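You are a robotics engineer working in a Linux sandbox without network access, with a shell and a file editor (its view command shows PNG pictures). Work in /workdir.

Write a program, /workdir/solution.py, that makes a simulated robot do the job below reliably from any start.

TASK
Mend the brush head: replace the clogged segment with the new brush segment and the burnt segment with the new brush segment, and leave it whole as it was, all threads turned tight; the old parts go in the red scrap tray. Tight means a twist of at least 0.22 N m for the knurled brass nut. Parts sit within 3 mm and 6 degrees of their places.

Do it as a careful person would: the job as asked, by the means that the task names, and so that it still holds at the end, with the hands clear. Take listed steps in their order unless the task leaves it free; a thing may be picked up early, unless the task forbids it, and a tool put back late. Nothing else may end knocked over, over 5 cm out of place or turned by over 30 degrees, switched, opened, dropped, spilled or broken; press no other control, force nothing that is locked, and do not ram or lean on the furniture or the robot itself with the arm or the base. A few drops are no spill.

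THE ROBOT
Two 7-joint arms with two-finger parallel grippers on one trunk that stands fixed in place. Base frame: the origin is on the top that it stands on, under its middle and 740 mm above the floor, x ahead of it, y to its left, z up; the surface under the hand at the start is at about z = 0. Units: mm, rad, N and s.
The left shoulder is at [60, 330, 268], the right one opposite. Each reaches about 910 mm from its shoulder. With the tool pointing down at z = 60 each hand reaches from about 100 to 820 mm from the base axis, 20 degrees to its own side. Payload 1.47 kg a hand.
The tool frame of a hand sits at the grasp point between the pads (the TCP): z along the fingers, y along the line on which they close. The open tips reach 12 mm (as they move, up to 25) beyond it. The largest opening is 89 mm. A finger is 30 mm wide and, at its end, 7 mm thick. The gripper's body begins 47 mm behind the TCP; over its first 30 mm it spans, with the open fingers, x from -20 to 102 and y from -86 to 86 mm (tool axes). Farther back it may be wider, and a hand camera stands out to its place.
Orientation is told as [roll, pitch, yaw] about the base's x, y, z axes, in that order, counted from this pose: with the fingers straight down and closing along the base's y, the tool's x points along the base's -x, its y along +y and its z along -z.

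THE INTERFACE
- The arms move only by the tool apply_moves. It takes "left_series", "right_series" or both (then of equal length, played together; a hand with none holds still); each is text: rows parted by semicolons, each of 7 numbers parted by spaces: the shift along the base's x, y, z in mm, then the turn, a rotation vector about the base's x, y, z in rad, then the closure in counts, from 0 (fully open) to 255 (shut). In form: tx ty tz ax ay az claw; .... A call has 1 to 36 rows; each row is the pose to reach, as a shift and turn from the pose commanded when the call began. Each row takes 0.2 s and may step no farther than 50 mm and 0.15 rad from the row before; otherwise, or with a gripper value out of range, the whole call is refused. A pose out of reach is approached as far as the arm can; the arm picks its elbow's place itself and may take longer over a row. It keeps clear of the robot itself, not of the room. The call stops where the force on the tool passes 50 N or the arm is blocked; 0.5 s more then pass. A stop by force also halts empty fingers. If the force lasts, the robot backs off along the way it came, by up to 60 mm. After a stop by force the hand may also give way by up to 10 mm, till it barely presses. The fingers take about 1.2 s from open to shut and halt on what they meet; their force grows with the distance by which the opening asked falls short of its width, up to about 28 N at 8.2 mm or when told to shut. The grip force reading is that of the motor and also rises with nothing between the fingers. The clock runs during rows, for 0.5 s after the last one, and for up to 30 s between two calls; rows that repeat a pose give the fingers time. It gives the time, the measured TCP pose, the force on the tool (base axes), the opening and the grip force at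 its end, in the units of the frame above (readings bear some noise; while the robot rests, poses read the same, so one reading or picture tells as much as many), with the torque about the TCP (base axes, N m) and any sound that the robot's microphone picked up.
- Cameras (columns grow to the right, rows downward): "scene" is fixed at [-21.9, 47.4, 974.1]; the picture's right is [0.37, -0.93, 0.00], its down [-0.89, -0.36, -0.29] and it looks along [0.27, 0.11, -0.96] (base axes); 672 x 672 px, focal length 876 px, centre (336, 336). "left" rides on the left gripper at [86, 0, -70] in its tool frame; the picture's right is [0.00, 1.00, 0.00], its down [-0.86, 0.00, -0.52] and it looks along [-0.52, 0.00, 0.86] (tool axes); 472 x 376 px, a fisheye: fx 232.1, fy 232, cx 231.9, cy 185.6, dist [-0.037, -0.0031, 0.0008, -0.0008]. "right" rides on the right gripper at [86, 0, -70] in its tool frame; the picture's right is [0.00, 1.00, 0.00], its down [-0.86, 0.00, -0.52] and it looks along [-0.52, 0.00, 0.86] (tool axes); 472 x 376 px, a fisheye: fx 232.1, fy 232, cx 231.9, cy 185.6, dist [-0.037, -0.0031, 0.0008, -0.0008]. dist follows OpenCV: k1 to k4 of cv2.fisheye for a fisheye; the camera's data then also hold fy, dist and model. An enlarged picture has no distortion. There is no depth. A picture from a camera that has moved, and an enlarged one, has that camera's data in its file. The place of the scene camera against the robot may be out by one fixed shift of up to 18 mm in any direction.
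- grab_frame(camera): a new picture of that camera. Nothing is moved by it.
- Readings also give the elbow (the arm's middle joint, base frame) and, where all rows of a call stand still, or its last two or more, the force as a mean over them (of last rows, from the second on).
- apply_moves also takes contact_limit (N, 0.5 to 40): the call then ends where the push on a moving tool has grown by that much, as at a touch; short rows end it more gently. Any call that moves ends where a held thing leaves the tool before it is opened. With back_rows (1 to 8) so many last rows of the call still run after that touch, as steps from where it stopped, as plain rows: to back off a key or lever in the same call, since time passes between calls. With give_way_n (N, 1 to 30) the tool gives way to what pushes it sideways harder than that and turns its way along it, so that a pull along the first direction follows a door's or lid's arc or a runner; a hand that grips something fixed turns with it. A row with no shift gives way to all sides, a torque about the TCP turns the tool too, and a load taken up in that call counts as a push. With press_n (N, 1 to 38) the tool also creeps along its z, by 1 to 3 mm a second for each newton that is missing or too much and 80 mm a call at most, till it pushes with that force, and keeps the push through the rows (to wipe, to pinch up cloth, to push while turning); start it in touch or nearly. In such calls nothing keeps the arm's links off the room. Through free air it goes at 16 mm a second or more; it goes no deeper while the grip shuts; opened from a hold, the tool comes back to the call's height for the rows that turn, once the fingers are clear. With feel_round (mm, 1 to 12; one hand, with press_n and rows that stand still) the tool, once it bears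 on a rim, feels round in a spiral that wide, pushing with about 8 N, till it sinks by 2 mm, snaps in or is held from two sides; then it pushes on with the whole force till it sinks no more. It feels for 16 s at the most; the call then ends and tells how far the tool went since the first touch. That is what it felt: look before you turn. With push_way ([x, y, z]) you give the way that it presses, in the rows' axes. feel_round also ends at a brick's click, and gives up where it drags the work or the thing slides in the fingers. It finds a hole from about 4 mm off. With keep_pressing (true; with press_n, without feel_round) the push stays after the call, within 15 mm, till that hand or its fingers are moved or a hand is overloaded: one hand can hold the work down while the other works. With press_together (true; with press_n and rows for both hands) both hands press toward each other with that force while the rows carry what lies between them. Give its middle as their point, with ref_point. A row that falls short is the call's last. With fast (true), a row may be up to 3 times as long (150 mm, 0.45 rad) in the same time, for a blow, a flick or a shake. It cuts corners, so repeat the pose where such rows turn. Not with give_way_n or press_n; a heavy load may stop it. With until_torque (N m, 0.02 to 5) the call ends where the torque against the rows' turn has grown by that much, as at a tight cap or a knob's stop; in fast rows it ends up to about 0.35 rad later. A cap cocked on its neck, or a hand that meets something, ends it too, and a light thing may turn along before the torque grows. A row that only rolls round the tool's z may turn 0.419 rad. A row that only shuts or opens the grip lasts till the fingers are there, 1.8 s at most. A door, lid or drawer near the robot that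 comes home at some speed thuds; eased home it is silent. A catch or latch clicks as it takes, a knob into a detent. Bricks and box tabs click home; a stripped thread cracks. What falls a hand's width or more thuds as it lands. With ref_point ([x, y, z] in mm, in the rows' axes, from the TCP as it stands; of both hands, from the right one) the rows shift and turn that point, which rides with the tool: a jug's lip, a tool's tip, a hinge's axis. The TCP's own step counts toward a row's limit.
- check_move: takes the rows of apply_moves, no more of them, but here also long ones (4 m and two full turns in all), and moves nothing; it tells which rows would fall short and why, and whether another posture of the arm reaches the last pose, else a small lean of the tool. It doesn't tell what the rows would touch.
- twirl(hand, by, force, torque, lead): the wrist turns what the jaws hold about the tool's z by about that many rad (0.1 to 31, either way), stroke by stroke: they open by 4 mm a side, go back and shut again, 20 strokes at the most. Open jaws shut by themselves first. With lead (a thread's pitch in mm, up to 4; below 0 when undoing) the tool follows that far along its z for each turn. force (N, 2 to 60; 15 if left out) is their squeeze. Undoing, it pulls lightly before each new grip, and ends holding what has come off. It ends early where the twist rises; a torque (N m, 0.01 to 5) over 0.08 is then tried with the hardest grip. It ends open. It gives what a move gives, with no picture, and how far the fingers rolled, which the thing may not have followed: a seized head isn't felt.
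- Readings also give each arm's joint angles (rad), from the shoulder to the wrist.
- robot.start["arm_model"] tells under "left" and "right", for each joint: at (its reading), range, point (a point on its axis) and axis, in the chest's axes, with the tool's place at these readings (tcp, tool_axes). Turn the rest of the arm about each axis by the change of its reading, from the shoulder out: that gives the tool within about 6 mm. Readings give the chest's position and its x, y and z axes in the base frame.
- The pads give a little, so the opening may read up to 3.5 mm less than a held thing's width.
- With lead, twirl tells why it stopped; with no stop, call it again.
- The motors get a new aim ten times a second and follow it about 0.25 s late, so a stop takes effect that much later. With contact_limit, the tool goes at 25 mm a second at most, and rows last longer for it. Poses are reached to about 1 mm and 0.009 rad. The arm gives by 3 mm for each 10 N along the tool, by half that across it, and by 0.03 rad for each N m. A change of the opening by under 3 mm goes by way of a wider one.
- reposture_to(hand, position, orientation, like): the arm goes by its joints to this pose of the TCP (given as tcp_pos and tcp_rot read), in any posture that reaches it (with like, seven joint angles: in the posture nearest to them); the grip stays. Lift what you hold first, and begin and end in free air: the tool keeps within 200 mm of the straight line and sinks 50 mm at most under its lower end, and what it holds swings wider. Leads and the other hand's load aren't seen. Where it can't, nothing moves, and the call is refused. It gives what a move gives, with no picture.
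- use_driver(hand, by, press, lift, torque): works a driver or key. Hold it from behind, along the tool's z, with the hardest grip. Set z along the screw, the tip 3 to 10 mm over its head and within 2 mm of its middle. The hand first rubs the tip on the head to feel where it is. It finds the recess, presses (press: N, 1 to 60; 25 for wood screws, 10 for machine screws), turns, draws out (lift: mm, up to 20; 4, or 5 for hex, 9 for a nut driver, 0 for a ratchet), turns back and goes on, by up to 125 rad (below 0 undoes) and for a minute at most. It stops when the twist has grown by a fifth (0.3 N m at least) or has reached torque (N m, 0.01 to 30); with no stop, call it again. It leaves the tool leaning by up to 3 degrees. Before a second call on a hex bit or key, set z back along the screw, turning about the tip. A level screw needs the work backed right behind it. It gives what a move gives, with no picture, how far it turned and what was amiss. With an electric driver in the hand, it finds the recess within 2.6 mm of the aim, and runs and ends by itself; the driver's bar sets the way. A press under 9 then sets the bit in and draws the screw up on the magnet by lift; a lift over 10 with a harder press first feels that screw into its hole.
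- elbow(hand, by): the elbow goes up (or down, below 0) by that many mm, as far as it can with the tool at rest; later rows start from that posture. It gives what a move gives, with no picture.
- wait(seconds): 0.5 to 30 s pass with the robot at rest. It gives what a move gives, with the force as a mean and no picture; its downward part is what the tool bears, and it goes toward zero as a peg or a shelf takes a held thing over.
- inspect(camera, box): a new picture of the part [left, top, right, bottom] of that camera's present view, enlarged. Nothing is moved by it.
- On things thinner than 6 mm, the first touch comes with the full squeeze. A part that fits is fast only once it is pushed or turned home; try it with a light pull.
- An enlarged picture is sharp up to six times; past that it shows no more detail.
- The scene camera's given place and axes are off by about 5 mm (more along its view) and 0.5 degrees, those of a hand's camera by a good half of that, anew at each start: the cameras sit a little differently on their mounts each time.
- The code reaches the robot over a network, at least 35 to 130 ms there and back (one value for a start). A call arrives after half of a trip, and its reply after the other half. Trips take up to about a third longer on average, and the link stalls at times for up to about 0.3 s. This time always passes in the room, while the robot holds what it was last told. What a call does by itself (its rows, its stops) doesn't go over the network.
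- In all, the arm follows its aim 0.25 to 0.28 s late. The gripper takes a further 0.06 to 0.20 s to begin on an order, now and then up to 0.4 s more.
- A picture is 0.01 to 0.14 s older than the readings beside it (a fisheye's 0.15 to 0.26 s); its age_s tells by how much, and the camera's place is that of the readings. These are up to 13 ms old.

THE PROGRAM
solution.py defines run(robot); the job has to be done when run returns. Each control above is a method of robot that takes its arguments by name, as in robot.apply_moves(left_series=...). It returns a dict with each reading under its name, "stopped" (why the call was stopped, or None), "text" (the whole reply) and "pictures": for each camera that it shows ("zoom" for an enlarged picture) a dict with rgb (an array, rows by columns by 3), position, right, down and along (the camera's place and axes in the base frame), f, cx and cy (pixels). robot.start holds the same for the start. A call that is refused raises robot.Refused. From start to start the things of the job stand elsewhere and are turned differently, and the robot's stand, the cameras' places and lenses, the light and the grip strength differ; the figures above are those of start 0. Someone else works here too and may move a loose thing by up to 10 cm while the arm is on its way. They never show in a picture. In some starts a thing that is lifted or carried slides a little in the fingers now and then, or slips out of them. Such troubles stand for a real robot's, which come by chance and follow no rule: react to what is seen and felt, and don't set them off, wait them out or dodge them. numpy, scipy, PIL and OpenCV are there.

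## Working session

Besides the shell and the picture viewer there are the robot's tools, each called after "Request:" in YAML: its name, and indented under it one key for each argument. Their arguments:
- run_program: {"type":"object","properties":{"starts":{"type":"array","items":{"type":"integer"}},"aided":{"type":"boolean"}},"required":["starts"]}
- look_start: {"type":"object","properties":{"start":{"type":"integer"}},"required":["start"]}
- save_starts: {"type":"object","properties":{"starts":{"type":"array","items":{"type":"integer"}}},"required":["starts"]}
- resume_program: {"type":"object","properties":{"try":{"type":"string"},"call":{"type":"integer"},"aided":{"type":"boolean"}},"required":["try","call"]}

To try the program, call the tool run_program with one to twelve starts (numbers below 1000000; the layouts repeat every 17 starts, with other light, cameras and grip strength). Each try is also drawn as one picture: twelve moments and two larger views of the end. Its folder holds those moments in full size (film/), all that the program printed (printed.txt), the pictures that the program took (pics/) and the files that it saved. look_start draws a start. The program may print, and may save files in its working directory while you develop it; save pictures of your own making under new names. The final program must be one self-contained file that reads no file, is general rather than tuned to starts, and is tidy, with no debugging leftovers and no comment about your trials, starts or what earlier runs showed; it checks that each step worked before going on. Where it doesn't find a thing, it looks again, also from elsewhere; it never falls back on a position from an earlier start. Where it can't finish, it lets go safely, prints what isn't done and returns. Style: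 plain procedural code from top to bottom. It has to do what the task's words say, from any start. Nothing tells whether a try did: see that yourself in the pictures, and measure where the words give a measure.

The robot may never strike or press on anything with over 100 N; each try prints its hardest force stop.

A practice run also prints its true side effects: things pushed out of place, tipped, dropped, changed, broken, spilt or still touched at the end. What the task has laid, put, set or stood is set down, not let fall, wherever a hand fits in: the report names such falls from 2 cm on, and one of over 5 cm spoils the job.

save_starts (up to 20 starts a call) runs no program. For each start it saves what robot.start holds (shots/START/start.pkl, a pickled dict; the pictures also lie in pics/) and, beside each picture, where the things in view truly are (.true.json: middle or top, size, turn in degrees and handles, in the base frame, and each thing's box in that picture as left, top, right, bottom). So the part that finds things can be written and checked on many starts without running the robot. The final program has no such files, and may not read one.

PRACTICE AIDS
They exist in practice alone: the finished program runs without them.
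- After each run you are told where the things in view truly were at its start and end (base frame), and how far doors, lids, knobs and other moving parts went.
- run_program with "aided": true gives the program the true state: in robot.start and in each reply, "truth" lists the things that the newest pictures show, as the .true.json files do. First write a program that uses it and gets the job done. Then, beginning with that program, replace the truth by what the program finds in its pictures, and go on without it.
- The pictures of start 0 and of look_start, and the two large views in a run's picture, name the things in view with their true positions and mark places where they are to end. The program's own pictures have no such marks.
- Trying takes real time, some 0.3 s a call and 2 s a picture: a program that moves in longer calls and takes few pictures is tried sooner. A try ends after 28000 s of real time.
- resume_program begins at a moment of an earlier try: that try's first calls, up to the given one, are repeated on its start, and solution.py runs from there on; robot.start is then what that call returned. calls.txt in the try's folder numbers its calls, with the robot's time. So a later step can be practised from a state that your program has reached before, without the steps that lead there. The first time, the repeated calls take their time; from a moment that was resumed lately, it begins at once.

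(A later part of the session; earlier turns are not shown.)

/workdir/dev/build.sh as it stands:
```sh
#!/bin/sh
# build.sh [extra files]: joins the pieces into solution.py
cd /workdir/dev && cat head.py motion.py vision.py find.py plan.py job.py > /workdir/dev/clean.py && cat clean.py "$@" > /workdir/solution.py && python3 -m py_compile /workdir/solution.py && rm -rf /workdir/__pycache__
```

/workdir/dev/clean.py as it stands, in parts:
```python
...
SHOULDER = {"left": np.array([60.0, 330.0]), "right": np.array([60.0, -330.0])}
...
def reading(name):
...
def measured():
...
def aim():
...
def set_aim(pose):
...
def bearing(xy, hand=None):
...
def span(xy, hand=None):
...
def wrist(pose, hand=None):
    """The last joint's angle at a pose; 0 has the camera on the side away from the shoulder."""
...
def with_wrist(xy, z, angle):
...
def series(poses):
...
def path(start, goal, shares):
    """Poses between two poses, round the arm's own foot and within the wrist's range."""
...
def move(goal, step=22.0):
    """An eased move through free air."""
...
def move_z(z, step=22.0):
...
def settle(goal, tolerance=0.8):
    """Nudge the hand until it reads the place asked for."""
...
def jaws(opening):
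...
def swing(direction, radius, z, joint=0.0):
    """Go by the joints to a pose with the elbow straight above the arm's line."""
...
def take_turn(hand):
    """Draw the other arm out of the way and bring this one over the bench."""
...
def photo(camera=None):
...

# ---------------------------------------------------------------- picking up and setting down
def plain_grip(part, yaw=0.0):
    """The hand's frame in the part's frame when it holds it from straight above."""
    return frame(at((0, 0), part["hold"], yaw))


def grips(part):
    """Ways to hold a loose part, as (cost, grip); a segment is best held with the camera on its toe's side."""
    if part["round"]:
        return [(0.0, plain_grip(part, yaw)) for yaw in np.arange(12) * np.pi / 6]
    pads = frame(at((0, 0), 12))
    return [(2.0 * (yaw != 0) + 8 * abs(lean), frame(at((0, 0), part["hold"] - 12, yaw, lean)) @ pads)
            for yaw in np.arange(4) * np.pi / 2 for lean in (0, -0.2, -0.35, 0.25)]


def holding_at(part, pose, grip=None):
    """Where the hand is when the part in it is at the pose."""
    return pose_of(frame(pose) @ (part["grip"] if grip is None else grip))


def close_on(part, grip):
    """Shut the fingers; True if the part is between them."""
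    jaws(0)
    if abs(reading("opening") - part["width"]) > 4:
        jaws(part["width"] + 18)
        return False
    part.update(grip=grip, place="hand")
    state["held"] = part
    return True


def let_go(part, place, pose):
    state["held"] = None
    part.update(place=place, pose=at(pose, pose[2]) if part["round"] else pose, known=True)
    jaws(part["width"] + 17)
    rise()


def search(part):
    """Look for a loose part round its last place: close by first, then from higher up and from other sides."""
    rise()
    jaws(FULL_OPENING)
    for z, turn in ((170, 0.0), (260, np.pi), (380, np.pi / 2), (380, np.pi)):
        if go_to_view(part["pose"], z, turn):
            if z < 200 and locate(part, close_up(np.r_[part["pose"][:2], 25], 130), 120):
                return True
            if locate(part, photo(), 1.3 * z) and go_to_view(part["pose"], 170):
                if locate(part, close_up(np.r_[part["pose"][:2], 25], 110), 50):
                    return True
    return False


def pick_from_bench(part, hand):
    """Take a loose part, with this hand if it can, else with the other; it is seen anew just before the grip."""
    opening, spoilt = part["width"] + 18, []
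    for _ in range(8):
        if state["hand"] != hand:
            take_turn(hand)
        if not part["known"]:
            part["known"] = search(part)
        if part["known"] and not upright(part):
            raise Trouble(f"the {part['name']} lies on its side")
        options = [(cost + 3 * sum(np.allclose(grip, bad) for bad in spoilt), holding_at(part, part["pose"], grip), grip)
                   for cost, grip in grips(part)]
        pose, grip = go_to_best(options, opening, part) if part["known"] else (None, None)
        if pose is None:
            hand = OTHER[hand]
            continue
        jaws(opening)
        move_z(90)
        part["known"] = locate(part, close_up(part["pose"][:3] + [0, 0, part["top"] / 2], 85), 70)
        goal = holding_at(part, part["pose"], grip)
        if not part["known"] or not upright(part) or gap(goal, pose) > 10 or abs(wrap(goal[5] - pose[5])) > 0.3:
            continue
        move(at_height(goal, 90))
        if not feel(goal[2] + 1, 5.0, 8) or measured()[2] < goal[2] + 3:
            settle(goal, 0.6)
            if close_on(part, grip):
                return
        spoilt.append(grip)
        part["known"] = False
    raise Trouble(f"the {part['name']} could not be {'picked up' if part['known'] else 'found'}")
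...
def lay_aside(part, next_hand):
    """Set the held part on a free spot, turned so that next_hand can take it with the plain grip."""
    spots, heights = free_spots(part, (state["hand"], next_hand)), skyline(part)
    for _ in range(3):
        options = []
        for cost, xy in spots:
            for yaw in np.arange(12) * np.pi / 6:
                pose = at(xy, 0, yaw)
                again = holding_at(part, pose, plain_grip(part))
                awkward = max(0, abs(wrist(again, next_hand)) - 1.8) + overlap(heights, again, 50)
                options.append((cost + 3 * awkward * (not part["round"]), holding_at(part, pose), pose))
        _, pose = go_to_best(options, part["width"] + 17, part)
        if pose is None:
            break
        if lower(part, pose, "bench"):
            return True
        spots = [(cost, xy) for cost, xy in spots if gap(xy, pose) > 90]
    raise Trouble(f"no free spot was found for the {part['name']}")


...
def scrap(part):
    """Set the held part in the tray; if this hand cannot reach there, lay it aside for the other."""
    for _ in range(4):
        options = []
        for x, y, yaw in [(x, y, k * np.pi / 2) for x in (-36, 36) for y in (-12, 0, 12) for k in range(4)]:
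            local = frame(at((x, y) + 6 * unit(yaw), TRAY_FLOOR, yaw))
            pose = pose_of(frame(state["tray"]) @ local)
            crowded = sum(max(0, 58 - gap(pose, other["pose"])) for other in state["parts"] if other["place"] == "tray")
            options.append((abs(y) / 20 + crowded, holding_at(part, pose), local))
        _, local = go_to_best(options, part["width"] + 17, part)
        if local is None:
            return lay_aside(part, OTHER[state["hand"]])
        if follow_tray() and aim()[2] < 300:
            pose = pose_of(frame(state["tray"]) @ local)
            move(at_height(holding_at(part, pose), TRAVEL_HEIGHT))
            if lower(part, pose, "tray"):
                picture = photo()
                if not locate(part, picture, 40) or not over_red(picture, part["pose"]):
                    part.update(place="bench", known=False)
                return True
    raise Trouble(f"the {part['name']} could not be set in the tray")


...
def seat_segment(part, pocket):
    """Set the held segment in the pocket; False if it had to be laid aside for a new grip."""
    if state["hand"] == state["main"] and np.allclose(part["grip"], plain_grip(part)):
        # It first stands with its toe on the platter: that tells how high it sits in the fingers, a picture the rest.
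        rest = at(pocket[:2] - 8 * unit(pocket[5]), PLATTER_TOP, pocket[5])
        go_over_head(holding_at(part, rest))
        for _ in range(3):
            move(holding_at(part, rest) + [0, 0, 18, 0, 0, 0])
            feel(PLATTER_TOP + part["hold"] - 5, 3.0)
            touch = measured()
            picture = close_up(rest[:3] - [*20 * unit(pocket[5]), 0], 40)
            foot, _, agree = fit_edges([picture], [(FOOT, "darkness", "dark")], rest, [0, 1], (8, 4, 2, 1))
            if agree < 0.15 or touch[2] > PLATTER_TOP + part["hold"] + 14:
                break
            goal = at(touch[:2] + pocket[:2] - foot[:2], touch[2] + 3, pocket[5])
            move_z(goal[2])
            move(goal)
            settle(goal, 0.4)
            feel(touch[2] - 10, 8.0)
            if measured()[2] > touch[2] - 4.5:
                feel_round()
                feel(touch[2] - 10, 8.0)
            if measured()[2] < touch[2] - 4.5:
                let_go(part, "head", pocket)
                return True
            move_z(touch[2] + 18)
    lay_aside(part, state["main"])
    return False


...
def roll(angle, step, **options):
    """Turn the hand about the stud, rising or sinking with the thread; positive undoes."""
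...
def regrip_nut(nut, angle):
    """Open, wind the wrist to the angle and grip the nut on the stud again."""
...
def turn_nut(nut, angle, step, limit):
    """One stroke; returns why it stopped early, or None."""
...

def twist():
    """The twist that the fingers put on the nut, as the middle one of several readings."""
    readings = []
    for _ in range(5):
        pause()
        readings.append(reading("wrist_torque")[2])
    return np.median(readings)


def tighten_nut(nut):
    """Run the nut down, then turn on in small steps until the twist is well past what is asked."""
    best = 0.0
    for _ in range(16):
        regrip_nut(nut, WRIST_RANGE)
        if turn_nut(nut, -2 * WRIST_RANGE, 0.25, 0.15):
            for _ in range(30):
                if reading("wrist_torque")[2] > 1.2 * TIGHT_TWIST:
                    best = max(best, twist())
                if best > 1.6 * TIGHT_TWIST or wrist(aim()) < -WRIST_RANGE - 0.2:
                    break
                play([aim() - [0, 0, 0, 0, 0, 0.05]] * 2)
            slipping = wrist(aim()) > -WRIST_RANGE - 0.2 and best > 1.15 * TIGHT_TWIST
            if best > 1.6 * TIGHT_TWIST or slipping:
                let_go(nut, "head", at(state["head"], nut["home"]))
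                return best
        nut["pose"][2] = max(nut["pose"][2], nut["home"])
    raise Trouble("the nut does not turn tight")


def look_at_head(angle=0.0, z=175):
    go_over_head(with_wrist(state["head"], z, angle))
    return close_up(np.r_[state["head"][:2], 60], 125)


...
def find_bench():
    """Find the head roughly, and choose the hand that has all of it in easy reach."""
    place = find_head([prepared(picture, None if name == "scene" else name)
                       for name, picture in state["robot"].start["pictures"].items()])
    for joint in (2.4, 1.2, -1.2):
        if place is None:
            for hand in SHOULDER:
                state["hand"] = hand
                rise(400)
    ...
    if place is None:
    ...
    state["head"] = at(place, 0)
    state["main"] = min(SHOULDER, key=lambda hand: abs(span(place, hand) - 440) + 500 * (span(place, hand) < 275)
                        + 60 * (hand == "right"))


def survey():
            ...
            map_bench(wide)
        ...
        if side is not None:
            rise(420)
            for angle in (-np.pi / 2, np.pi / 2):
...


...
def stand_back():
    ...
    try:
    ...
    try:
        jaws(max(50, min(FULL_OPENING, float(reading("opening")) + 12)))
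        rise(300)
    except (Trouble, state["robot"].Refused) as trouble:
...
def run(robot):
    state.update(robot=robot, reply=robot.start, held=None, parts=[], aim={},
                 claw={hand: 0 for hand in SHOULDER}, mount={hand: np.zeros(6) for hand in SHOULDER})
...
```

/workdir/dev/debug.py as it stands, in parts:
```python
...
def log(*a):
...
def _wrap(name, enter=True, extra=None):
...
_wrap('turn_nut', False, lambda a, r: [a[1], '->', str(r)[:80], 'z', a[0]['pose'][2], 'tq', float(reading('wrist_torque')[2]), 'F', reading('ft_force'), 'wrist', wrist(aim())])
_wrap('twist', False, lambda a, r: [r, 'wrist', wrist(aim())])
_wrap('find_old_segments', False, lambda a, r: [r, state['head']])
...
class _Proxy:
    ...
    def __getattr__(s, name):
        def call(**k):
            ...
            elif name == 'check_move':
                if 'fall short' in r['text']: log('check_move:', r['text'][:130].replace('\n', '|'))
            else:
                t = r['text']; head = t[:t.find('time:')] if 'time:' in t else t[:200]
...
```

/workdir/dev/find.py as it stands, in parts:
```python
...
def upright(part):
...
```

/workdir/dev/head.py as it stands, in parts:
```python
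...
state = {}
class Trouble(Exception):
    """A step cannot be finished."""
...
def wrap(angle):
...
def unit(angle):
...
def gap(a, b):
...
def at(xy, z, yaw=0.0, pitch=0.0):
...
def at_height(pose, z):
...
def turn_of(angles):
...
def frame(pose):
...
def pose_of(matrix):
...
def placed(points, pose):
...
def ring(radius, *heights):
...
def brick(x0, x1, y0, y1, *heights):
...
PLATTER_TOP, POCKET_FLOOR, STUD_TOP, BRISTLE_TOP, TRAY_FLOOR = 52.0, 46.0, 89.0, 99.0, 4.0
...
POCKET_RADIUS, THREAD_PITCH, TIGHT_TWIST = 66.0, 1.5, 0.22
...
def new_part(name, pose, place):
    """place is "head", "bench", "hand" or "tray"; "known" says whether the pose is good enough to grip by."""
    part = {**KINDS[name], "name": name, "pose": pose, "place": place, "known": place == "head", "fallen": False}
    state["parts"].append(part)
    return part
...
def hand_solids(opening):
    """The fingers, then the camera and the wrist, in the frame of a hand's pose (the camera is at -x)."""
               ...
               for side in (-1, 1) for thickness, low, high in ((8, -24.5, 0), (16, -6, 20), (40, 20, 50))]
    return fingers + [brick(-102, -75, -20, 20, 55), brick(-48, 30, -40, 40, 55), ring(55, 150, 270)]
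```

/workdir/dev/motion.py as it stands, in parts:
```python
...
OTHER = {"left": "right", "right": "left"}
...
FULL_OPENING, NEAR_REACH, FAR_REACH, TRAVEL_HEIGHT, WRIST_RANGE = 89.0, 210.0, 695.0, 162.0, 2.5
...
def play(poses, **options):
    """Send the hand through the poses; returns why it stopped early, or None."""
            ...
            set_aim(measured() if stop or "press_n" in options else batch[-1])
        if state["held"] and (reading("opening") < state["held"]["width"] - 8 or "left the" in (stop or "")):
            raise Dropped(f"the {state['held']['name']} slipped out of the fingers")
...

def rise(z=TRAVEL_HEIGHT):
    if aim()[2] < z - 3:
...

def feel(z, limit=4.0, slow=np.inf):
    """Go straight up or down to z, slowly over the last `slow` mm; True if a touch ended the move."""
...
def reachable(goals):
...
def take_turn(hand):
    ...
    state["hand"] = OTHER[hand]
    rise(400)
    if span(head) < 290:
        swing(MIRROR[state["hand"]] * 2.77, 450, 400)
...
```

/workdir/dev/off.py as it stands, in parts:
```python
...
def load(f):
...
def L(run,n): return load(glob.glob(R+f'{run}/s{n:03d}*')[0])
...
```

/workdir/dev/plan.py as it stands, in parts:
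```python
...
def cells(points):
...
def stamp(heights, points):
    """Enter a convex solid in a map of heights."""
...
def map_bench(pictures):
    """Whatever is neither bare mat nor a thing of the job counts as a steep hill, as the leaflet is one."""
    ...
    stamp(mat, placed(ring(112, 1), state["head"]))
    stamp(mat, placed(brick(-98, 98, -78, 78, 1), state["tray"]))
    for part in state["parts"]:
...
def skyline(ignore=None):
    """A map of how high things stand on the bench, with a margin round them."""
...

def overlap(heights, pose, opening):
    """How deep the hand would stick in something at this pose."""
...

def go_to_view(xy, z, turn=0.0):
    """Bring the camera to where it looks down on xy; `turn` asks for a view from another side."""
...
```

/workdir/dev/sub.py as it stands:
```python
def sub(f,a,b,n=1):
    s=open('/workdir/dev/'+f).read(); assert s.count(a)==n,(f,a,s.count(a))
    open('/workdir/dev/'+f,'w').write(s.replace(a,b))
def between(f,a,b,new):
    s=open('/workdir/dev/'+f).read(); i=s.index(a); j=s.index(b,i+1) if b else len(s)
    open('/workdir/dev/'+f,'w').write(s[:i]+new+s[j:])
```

View /workdir/pics/a.png

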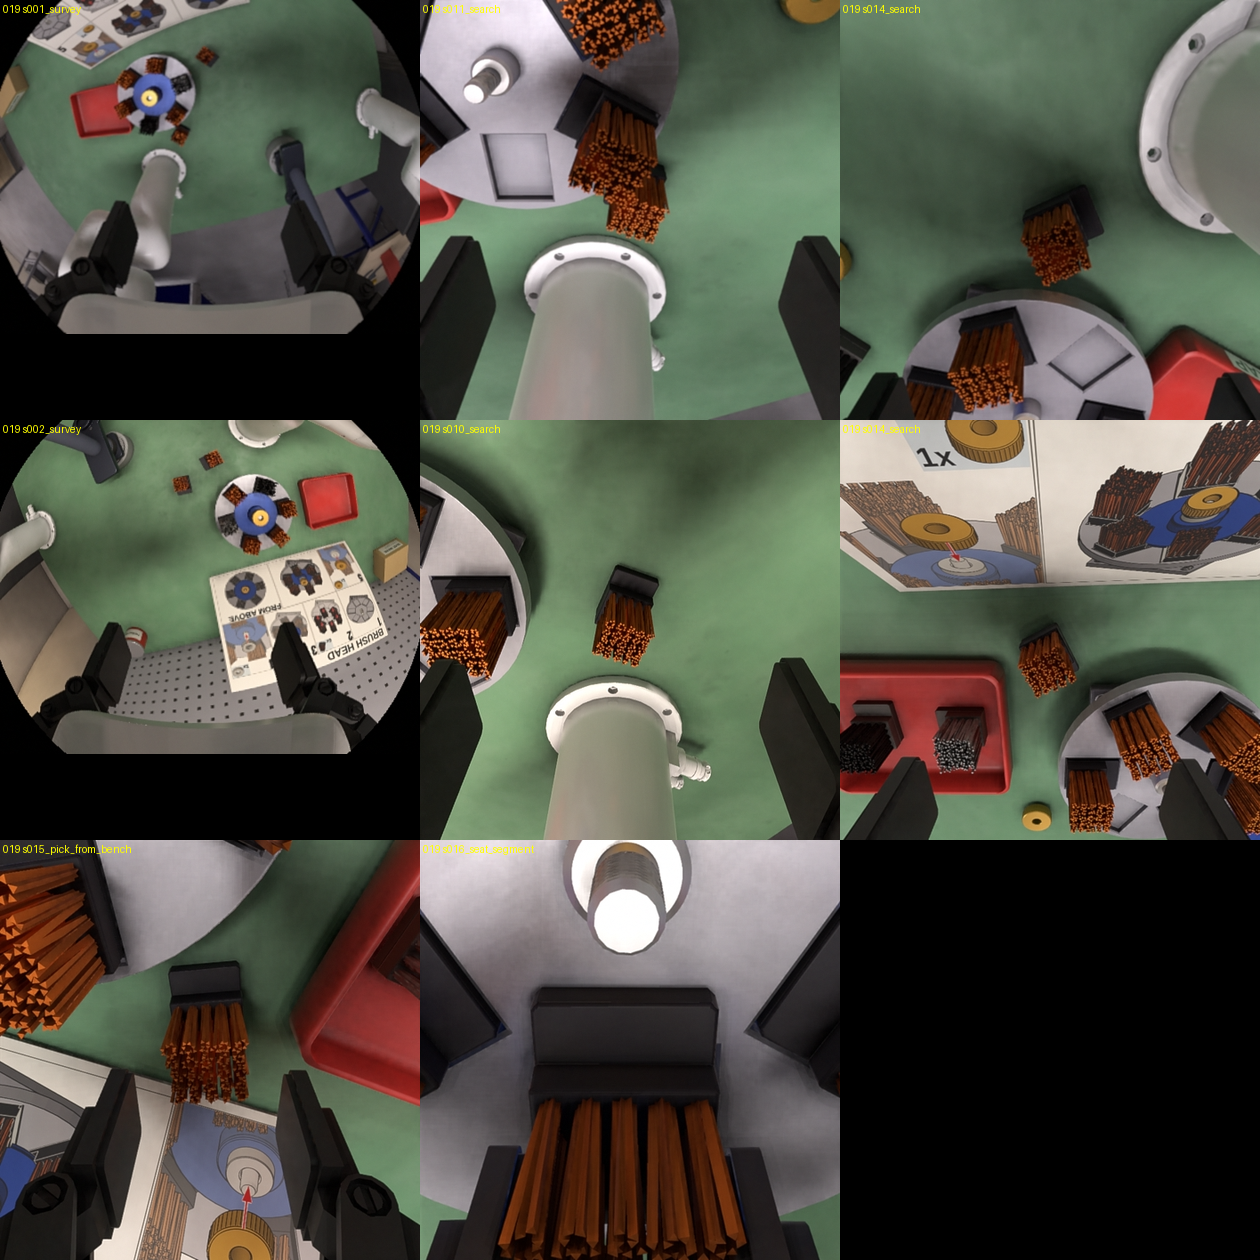

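```bash
cd /workdir/dev && python3 - <<'E'
import pickle,glob
for f in sorted(glob.glob('/workdir/runs/019_start7/s*.pkl'))[10:]:
    d=pickle.load(open(f,'rb')); print(f[-28:],[ (t['centre'],t['yaw']) for t in d['truth'] if t['name']=='scrap tray'])
E
cat > exp1.py <<'E'

import re
def truth_of(name): return [t for t in state['robot'].start['truth'] if name in t['name'] and 'centre' in t]
def nut_yaw():
    r=state['robot'].r.inspect(camera=state['hand'],box=[172,170,292,290])
    return [(t['yaw'],t['centre'][2]) for t in r['truth'] if 'nut' in t['name'] or 'disc' in t['name']]
def tq(): return float(reading('wrist_torque')[2])
def reach_test(hand, spare):
    c=np.array(spare['centre'][:2]); yaw=np.radians(spare['yaw']); pose=at(c+6*unit(yaw),0,yaw)
    out=[]
    for k in range(4):
        row=[]
        for lean in (-0.6,-0.4,-0.2,0,0.2,0.4,0.6):
            g=pose_of(frame(pose)@frame(at((0,0),35,k*np.pi/2,lean))@frame(at((0,0),12)))
            pre=pose_of(frame(g)@frame(at((0,0),55)))
            turn=np.r_[aim()[:3],g[3:]]
            poses=[];s=aim()
            for goal in (turn,pre,g):
                poses+=path(s,goal,np.linspace(0,1,7)[1:]) if hand=='right' else [s+(np.r_[goal[:5],s[5]+wrap(goal[5]-s[5])]-s)*u for u in np.linspace(0,1,7)[1:]]
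                s=poses[-1]
            t=state['robot'].r.check_move(**series(poses))['text']
            m=re.search(r'fall short: row ([\d, ]+) \(row \d+: ([^;]*); short by ([\d.]+)',t)
            row.append('ok' if not m else '%s-%s:%s%s%s'%(m[1].split(',')[0],m[1].split(',')[-1].strip(),m[2].split()[-1][:4] if 'other' not in m[2] else 'O',int(float(m[3])),'' if 'no clear posture' in t else '*'))
        log(hand,'k',k,'wrist %.1f'%wrist(g),' '.join('%-14s'%r for r in row))
def mend(to_do):
    nut=truth_of('nut')[0]; C=np.array(nut['centre'][:2]); state['head']=at(C,0)
    if C[1]>200:
        spare=min((t for t in truth_of('brush segment') if t['centre'][2]<40),key=lambda t:span(np.array(t['centre']),'left'))
        take_turn('right'); p=np.array(spare['centre'][:2]); away=bearing(p,'left')
        move(with_wrist(p+110*unit(away),170,0.0)); jaws(50)
        for az,r,z in ((2.77,450,400),(away+np.pi,450,400),(away+np.pi,620,400)):
            state['hand']='left'; swing(az,r,z); log('parked',az,r,reading('elbow')); photo('scene') if r==620 else None; photo('left') if r==620 else None
            state['hand']='right'; reach_test('right',spare)
        take_turn('left'); move(with_wrist(SHOULDER['left']+260*unit(away),200,0.0)); jaws(50); reach_test('left',spare)
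        return
    take_turn('left'); part=new_part('brass nut',at(C,80),'head')
    move(with_wrist(C,160,1.0)); jaws(44); move_z(107.5,8)
    def grip(z):
        state['held']=None; jaws(44); move(with_wrist(C,z,1.0)); settle(with_wrist(C,z,1.0),0.5); jaws(0)
        log('grip',z,float(reading('opening')),float(reading('grasp_force')),nut_yaw())
    def loosen(): roll(1.3,0.2); log('loose',nut_yaw())
    for z in (107.5,101):
        grip(z); roll(-2.2,0.06); log('slow',tq(),nut_yaw()); loosen()
        grip(z); roll(-2.2,0.3); log('fast',tq(),nut_yaw()); loosen()
    for z,T in ((107.5,0.15),(107.5,0.22),(107.5,0.3),(107.5,0.45),(101,0.45)):
        grip(z); r=state['reply']=state['robot'].r.twirl(hand='left',by=3,force=28,torque=T,lead=1.5)
        log('twirl',z,T,' / '.join(l for l in r['text'].split('\n') if not l.startswith(('left_','right_','chest','left j','right j'))),nut_yaw())
        set_aim(measured()); state['claw']['left']=128
        if T>0.4: grip(z); loosen()
E
./build.sh debug.py exp1.py
```

```text
start7/s011_seat_segment.pkl [([534.0, 202.0, 18.0], -135.0)]
_start7/s012_follow_tray.pkl [([534.0, 202.0, 18.0], -135.0)]
ns/019_start7/s013_scrap.pkl [([534.0, 202.0, 18.0], -135.0)]
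s/019_start7/s014_search.pkl [([534.0, 202.0, 18.0], -135.0)]
rt7/s015_pick_from_bench.pkl [([534.0, 202.0, 18.0], -135.0)]
start7/s016_seat_segment.pkl [([529.0, 196.0, 18.0], -136.0)]
art7/s017_check_segments.pkl [([529.0, 196.0, 18.0], -136.0)]
rt7/s018_pick_from_bench.pkl [([529.0, 196.0, 18.0], -136.0)]
t7/s019_centre_over_stud.pkl [([529.0, 196.0, 18.0], -136.0)]
start7/s020_check_seated.pkl [([529.0, 196.0, 18.0], -136.0)]
rt7/s021_pick_from_bench.pkl [([529.0, 196.0, 18.0], -136.0)]
rt7/s022_pick_from_bench.pkl [([529.0, 196.0, 18.0], -136.0)]
t7/s023_centre_over_stud.pkl [([529.0, 196.0, 18.0], -136.0)]
start7/s024_check_seated.pkl [([529.0, 196.0, 18.0], -136.0)]
```

Request:
run_program:
  starts: [0,15,7]
  aided: true

```text
start 0: the program ran to its end; ended at 28 s after 65 calls; force stops 0; side effects: none; picture: runs/020_start0/film.png
truly, at the start (base frame, mm): brush segment middle [142.0, 244.0, 26.0], turned -51.0 degrees; brush segment middle [317.0, 220.0, 72.0], turned -30.0 degrees; brush segment middle [317.0, 280.0, 72.0], turned 30.0 degrees; brush segment middle [265.0, 310.0, 72.0], turned 90.0 degrees; brush segment middle [300.0, 116.0, 26.0], turned 34.0 degrees; brush segment middle [213.0, 220.0, 72.0], turned -150.0 degrees; clamp disc middle [265.0, 250.0, 63.0], turned -90.0 degrees; steel washer middle [265.0, 250.0, 76.0], turned -90.0 degrees; knurled brass nut middle [265.0, 250.0, 88.0], turned -90.0 degrees; clogged segment middle [265.0, 190.0, 72.0], turned -90.0 degrees; burnt segment middle [213.0, 280.0, 72.0], turned 150.0 degrees; red scrap tray top [283.0, 413.0, 4.0], turned -107.0 degrees; leaflet middle [498.0, 189.0, 133.0], turned -89.0 degrees; thread paste tin middle [535.0, -220.0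, 35.0], turned -95.0 degrees; scrap tray middle [283.0, 413.0, 18.0], turned -107.0 degrees
truly, at the end (base frame, mm): brush segment middle [142.0, 244.0, 26.0], turned -51.0 degrees; brush segment middle [317.0, 220.0, 72.0], turned -30.0 degrees; brush segment middle [317.0, 280.0, 72.0], turned 30.0 degrees; brush segment middle [265.0, 310.0, 72.0], turned 90.0 degrees; brush segment middle [300.0, 116.0, 26.0], turned 34.0 degrees; brush segment middle [213.0, 220.0, 72.0], turned -150.0 degrees; clamp disc middle [265.0, 250.0, 63.0], turned -90.0 degrees; knurled brass nut middle [265.0, 250.0, 88.0], turned -90.0 degrees; clogged segment middle [265.0, 190.0, 72.0], turned -90.0 degrees; burnt segment middle [213.0, 280.0, 72.0], turned 150.0 degrees; red scrap tray top [283.0, 413.0, 4.0], turned -107.0 degrees; leaflet middle [498.0, 189.0, 133.0], turned -89.0 degrees; scrap tray middle [283.0, 413.0, 18.0], turned -107.0 degrees
Stopped: it found no way there; nothing moved. Not done: take off nut, washer and clamp disc; replace the clogged segment; replace the burnt segment; put disc, washer and nut back and turn the nut tight; put the old segments in the scrap tray.
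sim time 26

start 15: the program ran to its end; ended at 30 s after 65 calls; force stops 0; side effects: none; picture: runs/020_start15/film.png
truly, at the start (base frame, mm): brush segment middle [122.0, 199.0, 26.0], turned 98.0 degrees; brush segment middle [317.0, 220.0, 72.0], turned -30.0 degrees; brush segment middle [317.0, 280.0, 72.0], turned 30.0 degrees; brush segment middle [265.0, 310.0, 72.0], turned 90.0 degrees; brush segment middle [155.0, 120.0, 26.0], turned 171.0 degrees; brush segment middle [213.0, 220.0, 72.0], turned -150.0 degrees; clamp disc middle [265.0, 250.0, 63.0], turned -90.0 degrees; steel washer middle [265.0, 250.0, 76.0], turned -90.0 degrees; knurled brass nut middle [265.0, 250.0, 88.0], turned -90.0 degrees; clogged segment middle [265.0, 190.0, 72.0], turned -90.0 degrees; burnt segment middle [213.0, 280.0, 72.0], turned 150.0 degrees; red scrap tray top [285.0, 470.0, 4.0], turned -90.0 degrees; leaflet middle [510.0, 299.0, 133.0], turned -92.0 degrees; scrap tray middle [285.0, 470.0, 18.0], turned -90.0 degrees; thread paste tin middle [535.0, -220.0, 35.0], turned -95.0 degrees; dust mask box middle [535.0, 730.0, 35.0], turned -84.0 degrees
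truly, at the end (base frame, mm): brush segment middle [122.0, 199.0, 26.0], turned 98.0 degrees; brush segment middle [317.0, 220.0, 72.0], turned -30.0 degrees; brush segment middle [317.0, 280.0, 72.0], turned 30.0 degrees; brush segment middle [265.0, 310.0, 72.0], turned 90.0 degrees; brush segment middle [155.0, 120.0, 26.0], turned 171.0 degrees; brush segment middle [213.0, 220.0, 72.0], turned -150.0 degrees; clamp disc middle [265.0, 250.0, 63.0], turned -90.0 degrees; steel washer middle [265.0, 250.0, 76.0], turned -90.0 degrees; knurled brass nut middle [265.0, 250.0, 88.0], turned -90.0 degrees; clogged segment middle [265.0, 190.0, 72.0], turned -90.0 degrees; burnt segment middle [213.0, 280.0, 72.0], turned 150.0 degrees; red scrap tray top [285.0, 470.0, 4.0], turned -90.0 degrees; leaflet middle [510.0, 299.0, 133.0], turned -92.0 degrees; scrap tray middle [285.0, 470.0, 18.0], turned -90.0 degrees
Stopped: it found no way there; nothing moved. Not done: take off nut, washer and clamp disc; replace the clogged segment; replace the burnt segment; put disc, washer and nut back and turn the nut tight; put the old segments in the scrap tray.
sim time 27

start 7: the program ran to its end; ended at 228 s after 103 calls; force stops 0; side effects: none; picture: runs/020_start7/film.png
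truly, at the start (base frame, mm): brush segment middle [495.0, 65.0, 26.0], turned -17.0 degrees; brush segment middle [380.0, 2.0, 72.0], turned -75.0 degrees; brush segment middle [422.0, 45.0, 72.0], turned -15.0 degrees; brush segment middle [406.0, 103.0, 72.0], turned 45.0 degrees; brush segment middle [215.0, -56.0, 26.0], turned -109.0 degrees; brush segment middle [306.0, 76.0, 72.0], turned 165.0 degrees; clamp disc middle [364.0, 60.0, 63.0], turned -135.0 degrees; steel washer middle [364.0, 60.0, 76.0], turned -135.0 degrees; knurled brass nut middle [364.0, 60.0, 88.0], turned -135.0 degrees; clogged segment middle [322.0, 18.0, 72.0], turned -135.0 degrees; burnt segment middle [349.0, 118.0, 72.0], turned 105.0 degrees; red scrap tray top [534.0, 202.0, 4.0], turned -135.0 degrees; leaflet middle [538.0, -110.0, 133.0], turned -133.0 degrees; scrap tray middle [534.0, 202.0, 18.0], turned -135.0 degrees
truly, at the end (base frame, mm): brush segment middle [495.0, 65.0, 26.0], turned -17.0 degrees; brush segment middle [380.0, 2.0, 72.0], turned -74.0 degrees; brush segment middle [422.0, 45.0, 72.0], turned -15.0 degrees; brush segment middle [406.0, 102.0, 72.0], turned 46.0 degrees; brush segment middle [215.0, -56.0, 26.0], turned -109.0 degrees; brush segment middle [306.0, 75.0, 72.0], turned 166.0 degrees; clamp disc middle [364.0, 60.0, 63.0], turned -114.0 degrees; steel washer middle [364.0, 60.0, 76.0], turned -114.0 degrees; knurled brass nut middle [364.0, 60.0, 88.0], turned -137.0 degrees; clogged segment middle [322.0, 18.0, 72.0], turned -134.0 degrees; burnt segment middle [349.0, 118.0, 72.0], turned 106.0 degrees; red scrap tray top [534.0, 202.0, 4.0], turned -135.0 degrees; leaflet middle [538.0, -110.0, 133.0], turned -133.0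 degrees; scrap tray middle [534.0, 202.0, 18.0], turned -135.0 degrees
sim time 228
```

```bash
cd /workdir; for s in 0 15 7; do cut -c1-400 runs/020_start$s/log.txt; done
```

```text
    0 > take_turn right
   22 parked 2.77 450 [29.6, 340.6, 565.2]
   22 right k 0 wrist 0.8 6-18:O0        8-18:O22       9-18:O25       10-18:O15      12-18:O19      18-18:body10   ok            
   22 right k 1 wrist 2.4 15-18:body4    12-18:body5    12-18:body16   12-18:body19   12-18:body16   13-18:body10   12-18:stre5   
   22 right k 2 wrist -2.3 ok             ok             ok             ok             10-18:O7       8-18:O23       6-18:O0       
   22 right k 3 wrist -0.7 12-18:stre6    13-18:body10   12-18:body17   12-18:body19   12-18:body17   12-18:body7    15-18:body8   
   26 parked 2.33 450 [37.9, 352.2, 565.4]
   26 right k 0 wrist 0.8 5-18:O0        8-18:O24       9-18:O26       10-18:O16      12-18:O20      17-18:O6       ok            
   26 right k 1 wrist 2.4 15-18:body4    12-18:body5    12-18:body16   12-18:body19   12-18:body16   13-18:body10   12-18:stre5   
   26 right k 2 wrist -2.3 ok             ok             ok             13-14:O4*      10-18:O8       8-18:O24       6-18:O0       
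   26 right k 3 wrist -0.7 12-18:stre6    13-18:body10   12-18:body17   12-18:body19   12-18:body17   12-18:body7    15-18:body8   
   26 REFUSED reposture_to it found no way there; nothing moved
   26 > stand_back
    0 > take_turn right
   22 parked 2.77 450 [28.0, 338.3, 563.3]
   22 right k 0 wrist -2.9 ok             ok             ok             ok             11-18:O4       9-18:O12       8-18:O31      
   22 right k 1 wrist -1.3 ok             ok             ok             ok             13-18:body5    12-18:body6    12-18:body6   
   22 right k 2 wrist 0.3 8-18:O30       9-18:O13       10-18:O18      11-18:O15      12-18:O4       ok             ok            
   22 right k 3 wrist 1.8 12-18:body7    12-18:body7    13-18:body8    ok             ok             ok             ok            
   27 parked 2.01 450 [48.1, 358.0, 564.6]
   27 right k 0 wrist -2.9 ok             ok             ok             ok             11-18:O13      8-18:O3        7-18:O29      
   27 right k 1 wrist -1.3 ok             ok             ok             ok             13-18:body5    12-18:body6    12-18:body6   
   27 right k 2 wrist 0.3 7-18:O27       9-18:O29       10-18:O18      11-18:O15      12-18:O4       ok             ok            
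   27 right k 3 wrist 1.8 12-18:body7    12-18:body7    13-18:body8    ok             ok             ok             ok            
   27 REFUSED reposture_to it found no way there; nothing moved
   27 > stand_back
    0 > take_turn left
   30 grip 107.50 34.20 27.40 ((-135.00, 63.00), (-135.00, 88.00))
   39 slow -0.29 ((-133.00, 63.00), (170.00, 88.00))
   41 loose ((-132.00, 63.00), (-142.00, 88.00))
   50 grip 107.50 33.60 28.00 ((-131.00, 63.00), (-142.00, 88.00))
   52 fast 0.00 ((-131.00, 63.00), (171.00, 88.00))
   54 loose ((-130.00, 63.00), (-114.00, 88.00))
   62 grip 101 32.80 28.10 ((-130.00, 63.00), (-114.00, 88.00))
   71 slow 0.11 ((-129.00, 63.00), (172.00, 88.00))
   73 loose ((-128.00, 63.00), (-113.00, 88.00))
   80 grip 101 33.20 28.30 ((-128.00, 63.00), (-113.00, 88.00))
   82 fast 0.36 ((-128.00, 63.00), (176.00, 88.00))
   84 loose ((-127.00, 63.00), (-111.00, 88.00))
   94 grip 107.50 33.50 28.00 ((-127.00, 63.00), (-111.00, 88.00))
  108 twirl 107.50 0.15 time: 107.6 / fingers rolled: 0.471 / strokes: 2 / stopped: the twist at the wrist rose to the torque asked for ((-127.00, 63.00), (-140.00, 88.00))
  112 grip 107.50 33.50 27.80 ((-127.00, 63.00), (-141.00, 88.00))
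  126 twirl 107.50 0.22 time: 125.8 / fingers rolled: 0.209 / strokes: 2 / stopped: the twist at the wrist rose to the torque asked for ((-126.00, 63.00), (-166.00, 88.00))
  131 grip 107.50 33.80 27.40 ((-125.00, 63.00), (-166.00, 88.00))
  145 twirl 107.50 0.30 time: 144.6 / fingers rolled: 0.524 / strokes: 2 / stopped: the twist at the wrist rose to the torque asked for ((-123.00, 63.00), (175.00, 88.00))
  156 grip 107.50 33.30 27.80 ((-122.00, 63.00), (176.00, 88.00))
  168 twirl 107.50 0.45 time: 168.3 / fingers rolled: 0.175 / strokes: 2 / stopped: the twist at the wrist rose to the torque asked for ((-120.00, 63.00), (174.00, 88.00))
  173 grip 107.50 33.50 27.60 ((-119.00, 63.00), (174.00, 88.00))
  175 loose ((-118.00, 63.00), (-136.00, 88.00))
  185 grip 101 33.60 27.90 ((-118.00, 63.00), (-135.00, 88.00))
  206 twirl 101 0.45 time: 205.6 / fingers rolled: 3.002 / strokes: 3 ((-116.00, 63.00), (169.00, 88.00))
  220 grip 101 33.60 27.60 ((-115.00, 63.00), (170.00, 88.00))
  222 loose ((-114.00, 63.00), (-137.00, 88.00))
  222 > stand_back
```

```bash
cd /workdir/dev
python3 - <<'E'
from sub import *
sub('head.py','[brick(-102, -75, -20, 20, 55), brick(-48, 30, -40, 40, 55), ring(55, 150, 270)]','[brick(-102, -75, -22, 22, 47), brick(-48, 30, -40, 40, 50), ring(55, 150, 270)]')
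sub('head.py','"known": place == "head", "fallen": False}','"known": place == "head",\n            "fallen": False, "rest": np.eye(4)}')
between('motion.py','def rise(','def feel(','''def rise():
    """Leave the way the hand came, up to the height at which it travels."""
    while state["way_out"]:
        move(state["way_out"].pop())
    if aim()[2] < TRAVEL_HEIGHT - 3:
        move_z(TRAVEL_HEIGHT, 14.0)


def climb(z):
    """Go high up, drawing the arm in if it is stretched."""
    rise()
    if aim()[2] < z - 3:
        move(np.r_[SHOULDER[state["hand"]] + unit(bearing(aim())) * min(span(aim()), 500), z, aim()[3:]])


def settle(goal, tolerance=0.8):
    """Nudge the hand until it reads the place asked for, unless something is in its way."""
    for _ in range(8):
        error = goal[:3] - measured()[:3]
        if np.linalg.norm(error * [1, 1, 0.5]) < tolerance or np.linalg.norm(reading("ft_force")) > 8:
            break
        play([aim() + np.r_[0.6 * error, 0, 0, 0]])


''')
sub('motion.py','    rise(400)\n','    climb(400)\n',2)
sub('job.py','rise(400)','climb(400)')
sub('job.py','rise(420)','climb(420)')
sub('job.py','rise(300)','climb(300)')
sub('job.py','held=None, parts=[], aim={},','held=None, parts=[], aim={}, way_out=[],')
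sub('job.py','''abs(span(place, hand) - 440) + 500 * (span(place, hand) < 275)
                        + 60 * (hand == "right"))''','''abs(span(place, hand) - 420) + 500 * (span(place, hand) < 275))''')
sub('plan.py','''    stamp(mat, placed(brick(-98''','''    for shoulder in SHOULDER.values():
        stamp(mat, placed(ring(140, 1), at(shoulder, 0)))
    stamp(mat, placed(brick(-98''')
between('plan.py','def overlap(','def go_to_view(','''def overlap(heights, pose, opening, load=()):
    """How deep the hand would stick in something at this pose."""
    points = placed(np.concatenate([*hand_solids(opening), *load]), pose)
    x, y = np.clip(np.round(cells(points)).astype(int), 0, len(heights) - 1).T
    return max(0.0, np.max(heights[y, x] - points[:, 2]))


def low_approaches(pose, heights, opening):
    """Beside the other arm the wrist only fits low down, so the hand comes in aslant from farther out."""
    other, low = OTHER[state["hand"]], at_height(pose, pose[2] + 60)
    if span(pose, other) > 230 or low[2] > TRAVEL_HEIGHT:
        return []
    stages = [np.r_[pose[:2] + 110 * unit(bearing(pose, other) + turn), TRAVEL_HEIGHT, pose[3:]]
              for turn in (0, -0.6, 0.6, -1.2, 1.2)]
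    return [[stage, low] for stage in stages if all(
        overlap(heights, between, opening, [ring(30, -50)]) < 2 for between in np.linspace(stage, low, 12))][:2]


def go_over(pose, other_routes=()):
    """Go to the spot over the pose, straight or by way of the head, if the arm can go on to the pose from there."""
    hover = at_height(pose, max(pose[2], TRAVEL_HEIGHT))
    middle = [np.r_[state["head"][:2], max(aim()[2], hover[2]), end[3:]] for end in (aim(), hover)]
    for route in (*other_routes, [hover], [*middle, hover]):
        if reachable([*route, pose]):
            for waypoint in route:
                move(waypoint)
            state["way_out"] = route[:] if route[-1] is not hover else []
            return True
    return False


def go_to_best(options, opening, ignore=None):
    """Of the options (cost, pose, what for), go over the cheapest that has room and is in reach; returns it."""
    heights, ranked = skyline(ignore), []
    for cost, pose, purpose in options:
        depth, turn = overlap(heights, pose, opening), abs(wrist(pose))
        if depth < 15 and NEAR_REACH < span(pose) < FAR_REACH:
            cost += 0.4 * depth + 1.5 * (turn > WRIST_RANGE) + 0.05 * (turn + abs(wrist(pose) - wrist(aim())))
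            ranked.append((cost, pose, purpose))
    rise()
    for _, pose, purpose in sorted(ranked, key=lambda option: option[0])[:24]:
        if go_over(pose, low_approaches(pose, heights, opening)):
            return pose, purpose
    return None, None


def go_over_head(pose):
    rise()
    if not go_over(pose):
        raise Trouble("the hand cannot reach its place on the head")


''')
between('job.py','def grips(','def holding_at','''def grips(part):
    """Ways to hold a loose part, as (cost, grip); a segment is best held with the camera on its toe's side."""
    if part["round"]:
        return [(0.0, plain_grip(part, yaw)) for yaw in np.arange(12) * np.pi / 6]
    if upright(part):
        return [(2.0 * (yaw != 0) + 8 * abs(lean) + 0.1 * higher,
                 frame(at((0, 0), part["hold"] - 12 + higher, yaw, lean)) @ frame(at((0, 0), 12)))
                for yaw in np.arange(4) * np.pi / 2 for lean, higher in ((0, 0), (0, 7), (-0.2, 0), (-0.4, 0), (0.3, 0))]
    # A fallen segment is taken from straight above, or aslant from its bristles' side to be turned onto its foot.
    axes, middle, options = turn_of(part["pose"][3:]).T, placed(np.array([0, 0, 30]), part["pose"]), []
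    z = max(29.0, middle[2] + 12) if axes[2, 2] > -0.7 else middle[2] + 22
    for x, y, _ in [way * axis for axis in axes[:2] if abs(axis[2]) < 0.3 for way in (1, -1)]:
        yaw = np.arctan2(y, x) - np.pi / 2
        options.append((5.0, at(middle, z, yaw)))
        if part["name"] == "new segment" and axes[2, :2] @ unit(yaw) > -0.5:
            options.append((0.0, at(middle[:2] + 16 * unit(yaw), z, yaw, SLANT)))
    return [(cost, np.linalg.inv(frame(part["pose"])) @ frame(pose)) for cost, pose in options]


''')
sub('job.py','''# ---------------------------------------------------------------- picking up and setting down
''','''# ---------------------------------------------------------------- picking up and setting down
SLANT = 0.95


''')
between('job.py','def close_on(','def let_go','''def resting(part, xy, z, yaw):
    """The held part's pose when it is set down on a level surface."""
    return pose_of(frame(at(xy, z, yaw)) @ part["rest"])


def close_on(part, grip):
    """Shut the fingers; True if the part is between them. Notes which way up it will be set down."""
    jaws(0)
    if abs(reading("opening") - part["width"]) > (4 if upright(part) else 22):
        jaws(max(reading("opening"), part["width"]) + 18)
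        return False
    rest = np.eye(4)
    if not upright(part):
        rest = frame(at((0, 0), 0, 0, SLANT - np.pi / 2 if aim()[4] > SLANT / 2 else 0.0)) @ np.linalg.inv(grip)
        corners = placed(np.concatenate([solid for solid, _ in part["pieces"]]), pose_of(rest))
        rest[:3, 3] -= [*corners[:, :2].mean(axis=0), corners[:, 2].min()]
    part.update(grip=grip, rest=rest, place="hand", pinch=float(reading("opening")))
    state["held"] = part
    return True


''')
between('job.py','def let_go(','def search','''def let_go(part, place, pose):
    state["held"] = None
    part.update(place=place, pose=at(pose, pose[2]) if part["round"] else pose, known=True)
    part["fallen"] = not np.allclose(part["rest"], np.eye(4))
    jaws(part["pinch"] + 17)
    rise()


''')
sub('motion.py','reading("opening") < state["held"]["width"] - 8','reading("opening") < state["held"]["pinch"] - 8')
sub('job.py','''        if part["known"] and not upright(part):
            raise Trouble(f"the {part['name']} lies on its side")
''','''        opening = part["width"] + (18 if upright(part) else 36)
''')
sub('job.py','''    opening, spoilt = part["width"] + 18, []
''','''    spoilt = []
''')
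sub('job.py','''        if not part["known"] or not upright(part) or gap(goal, pose) > 10 or abs(wrap(goal[5] - pose[5])) > 0.3:
''','''        if not part["known"] or gap(goal, pose) > 10 or np.abs(wrap(goal[3:] - pose[3:])).max() > 0.3:
''')
sub('job.py','''                pose = at(xy, 0, yaw)
                again = holding_at(part, pose, plain_grip(part))
                awkward = max(0, abs(wrist(again, next_hand)) - 1.8) + overlap(heights, again, 50)
''','''                pose = resting(part, xy, 0, yaw)
                again = holding_at(part, pose, min(grips({**part, "pose": pose}), key=lambda option: option[0])[1])
                awkward = max(0, abs(wrist(again, next_hand)) - 1.8) + overlap(heights, again, 50)
''')
sub('job.py','''            local = frame(at((x, y) + 6 * unit(yaw), TRAY_FLOOR, yaw))
''','''            local = frame(resting(part, (x, y) + 6 * unit(yaw), TRAY_FLOOR, yaw))
''')
sub('job.py','''np.allclose(part["grip"], plain_grip(part)):''','''np.allclose(part["grip"][:3, :3], np.eye(3)):''')
sub('job.py','''            feel(PLATTER_TOP + part["hold"] - 5, 3.0)
''','''            feel(holding_at(part, rest)[2] - 5, 3.0)
''')
sub('job.py','''touch[2] > PLATTER_TOP + part["hold"] + 14''','''touch[2] > holding_at(part, rest)[2] + 14''')
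between('job.py','def twist(','def look_at_head','''def twist():
    """Turn on in small steps; the twist that the nut then takes, from the higher half of the readings."""
    readings = []
    for _ in range(8):
        play([aim() - [0, 0, 0, 0, 0, 0.06]])
        readings.append(reading("wrist_torque")[2])
    return np.mean(sorted(readings)[4:])


def tighten_nut(nut):
    """Run the nut down until it bears, then turn on until the fingers slide round it; returns the twist."""
    twists = []
    for _ in range(20):
        regrip_nut(nut, WRIST_RANGE if not twists else 1.0)
        if twists:
            roll(-1.3, 0.07, until_torque=0.6)
        elif not turn_nut(nut, -2 * WRIST_RANGE, 0.3, 0.15):
            nut["pose"][2] = max(nut["pose"][2], nut["home"])
            continue
        twists = [*twists, twist()]
        if twists[-1] < 0.4 * TIGHT_TWIST:
            twists = []
        elif len(twists) > 1 and max(twists[1:]) > TIGHT_TWIST:
            let_go(nut, "head", at(state["head"], nut["home"]))
            return max(twists)
    raise Trouble("the nut does not turn tight")


''')
sub('debug.py',"_wrap('twist', False, lambda a, r: [r, 'wrist', wrist(aim())])","_wrap('twist', False, lambda a, r: [r, 'wrist', wrist(aim()), _nut_yaw()])\ndef _nut_yaw():\n    if 'truth' not in state['robot'].start: return ''\n    r = state['robot'].r.inspect(camera=state['hand'], box=[212, 210, 252, 250])\n    return [t['yaw'] for t in r['truth'] if 'nut' in t['name']]")
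sub('debug.py',"if 'fall short' in r['text']: log('check_move:', r['text'][:130].replace('\\n', '|'))","if 'fall short' in r['text']: log('check_move:', __import__('re').sub(r'(, \\d+)+(, \\d+)', r'..\\2', r['text'])[:130].replace('\\n', '|'))")
E
./build.sh debug.py && cat > t.py <<'E'
exec(open('/workdir/dev/off.py').read())
for run in ('019_start0','019_start15'):
    fs=sorted(glob.glob(R+run+'/*search.pkl')); d=pickle.load(open(fs[-1],'rb'))
    wide=[L(run,1),L(run,2)]; state.update(head=d['head'],tray=d['tray'],parts=[q for q in d['parts'] if 'new' in q['name']],hand='right',mount=d['mount']); map_bench(wide); state['parts']=d['parts']
    part=[q for q in d['parts'] if q['name']=='new segment' and q['place']=='bench'][0]; H=skyline(part)
    print(run,part['pose'])
    for c,g in grips(part):
        pose=holding_at(part,part['pose'],g); print(round(c,1),pose,'ov %.0f'%overlap(H,pose,50),'wrist %.1f'%wrist(pose),[l[0][:2].round() for l in low_approaches(pose,H,50)])
E
python3 t.py
```

```text
019_start0 [146.82 238.86   0.     0.     0.     5.37]
0.0 [146.82 238.86  47.     0.     0.    -0.92] ov 76 wrist 0.8 []
0.7 [146.82 238.86  54.     0.     0.    -0.92] ov 70 wrist 0.8 []
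1.6 [145.37 240.75  46.76   0.    -0.2   -0.92] ov 73 wrist 0.8 []
3.2 [143.98 242.56  46.05  -0.    -0.4   -0.92] ov 70 wrist 0.8 []
2.4 [148.98 236.04  46.46   0.     0.3   -0.92] ov 80 wrist 0.8 []
2.0 [146.82 238.86  47.     0.     0.     0.65] ov 76 wrist 2.4 []
2.7 [146.82 238.86  54.     0.     0.     0.65] ov 70 wrist 2.4 []
3.6 [144.93 237.41  46.76   0.    -0.2    0.65] ov 73 wrist 2.4 []
5.2 [143.11 236.01  46.05  -0.    -0.4    0.65] ov 70 wrist 2.4 []
4.4 [149.63 241.02  46.46   0.     0.3    0.65] ov 63 wrist 2.4 []
2.0 [146.82 238.86  47.     0.     0.     2.23] ov 76 wrist -2.3 []
2.7 [146.82 238.86  54.     0.     0.     2.23] ov 70 wrist -2.3 []
3.6 [148.27 236.96  46.76   0.    -0.2    2.23] ov 79 wrist -2.3 []
5.2 [149.67 235.15  46.05   0.    -0.4    2.23] ov 81 wrist -2.3 []
4.4 [144.66 241.67  46.46   0.     0.3    2.23] ov 72 wrist -2.3 []
2.0 [146.82 238.86  47.     0.     0.    -2.49] ov 76 wrist -0.8 []
2.7 [146.82 238.86  54.     0.     0.    -2.49] ov 70 wrist -0.8 []
3.6 [148.71 240.31  46.76   0.    -0.2   -2.49] ov 61 wrist -0.8 [array([168., 132.]), array([104., 140.])]
5.2 [150.53 241.7   46.05   0.    -0.4   -2.49] ov 64 wrist -0.8 []
4.4 [144.01 236.7   46.46  -0.     0.3   -2.49] ov 72 wrist -0.8 []
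019_start15 [120.29 205.54   0.     0.     0.     6.15]
0.0 [120.29 205.54  47.     0.     0.    -0.13] ov 0 wrist 1.6 [array([168., 107.]), array([104.,  97.])]
0.7 [120.29 205.54  54.     0.     0.    -0.13] ov 0 wrist 1.6 [array([168., 107.]), array([104.,  97.])]
1.6 [117.93 205.85  46.76   0.    -0.2   -0.13] ov 0 wrist 1.5 [array([164., 106.]), array([100.,  97.])]
3.2 [115.66 206.15  46.05   0.    -0.4   -0.13] ov 0 wrist 1.5 [array([161., 106.]), array([96., 98.])]
2.4 [123.81 205.08  46.46   0.     0.3   -0.13] ov 0 wrist 1.6 [array([174., 107.]), array([110.,  96.])]
2.0 [120.29 205.54  47.     0.     0.     1.44] ov 32 wrist 3.1 [array([168., 107.]), array([104.,  97.])]
2.7 [120.29 205.54  54.     0.     0.     1.44] ov 25 wrist 3.1 [array([168., 107.]), array([104.,  97.])]
3.6 [119.98 203.18  46.76   0.    -0.2    1.44] ov 0 wrist 3.1 [array([167., 104.]), array([103.,  95.])]
5.2 [119.68 200.91  46.05  -0.    -0.4    1.44] ov 0 wrist 3.1 [array([166., 101.]), array([101.,  92.])]
4.4 [120.76 209.06  46.46  -0.     0.3    1.44] ov 38 wrist 3.1 [array([170., 111.]), array([106., 100.])]
2.0 [120.29 205.54  47.     0.     0.     3.01] ov 5 wrist -1.6 [array([168., 107.]), array([104.,  97.])]
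2.7 [120.29 205.54  54.     0.     0.     3.01] ov 0 wrist -1.6 [array([168., 107.]), array([104.,  97.])]
3.6 [122.66 205.23  46.76   0.    -0.2    3.01] ov 26 wrist -1.6 [array([172., 107.]), array([108.,  96.])]
5.2 [124.93 204.93  46.05   0.    -0.4    3.01] ov 49 wrist -1.6 [array([176., 107.]), array([112.,  96.])]
4.4 [116.78 206.    46.46   0.     0.3    3.01] ov 0 wrist -1.6 [array([163., 106.]), array([98., 98.])]
2.0 [120.29 205.54  47.     0.     0.    -1.7 ] ov 32 wrist -0.0 [array([168., 107.]), array([104.,  97.])]
2.7 [120.29 205.54  54.     0.     0.    -1.7 ] ov 25 wrist -0.0 [array([168., 107.]), array([104.,  97.])]
3.6 [120.61 207.9   46.76   0.    -0.2   -1.7 ] ov 36 wrist -0.0 [array([170., 109.]), array([105.,  99.])]
5.2 [120.9  210.17  46.05   0.    -0.4   -1.7 ] ov 40 wrist -0.0 [array([171., 112.]), array([107., 101.])]
4.4 [119.83 202.02  46.46   0.     0.3   -1.7 ] ov 0 wrist -0.0 [array([166., 102.]), array([102.,  93.])]
```

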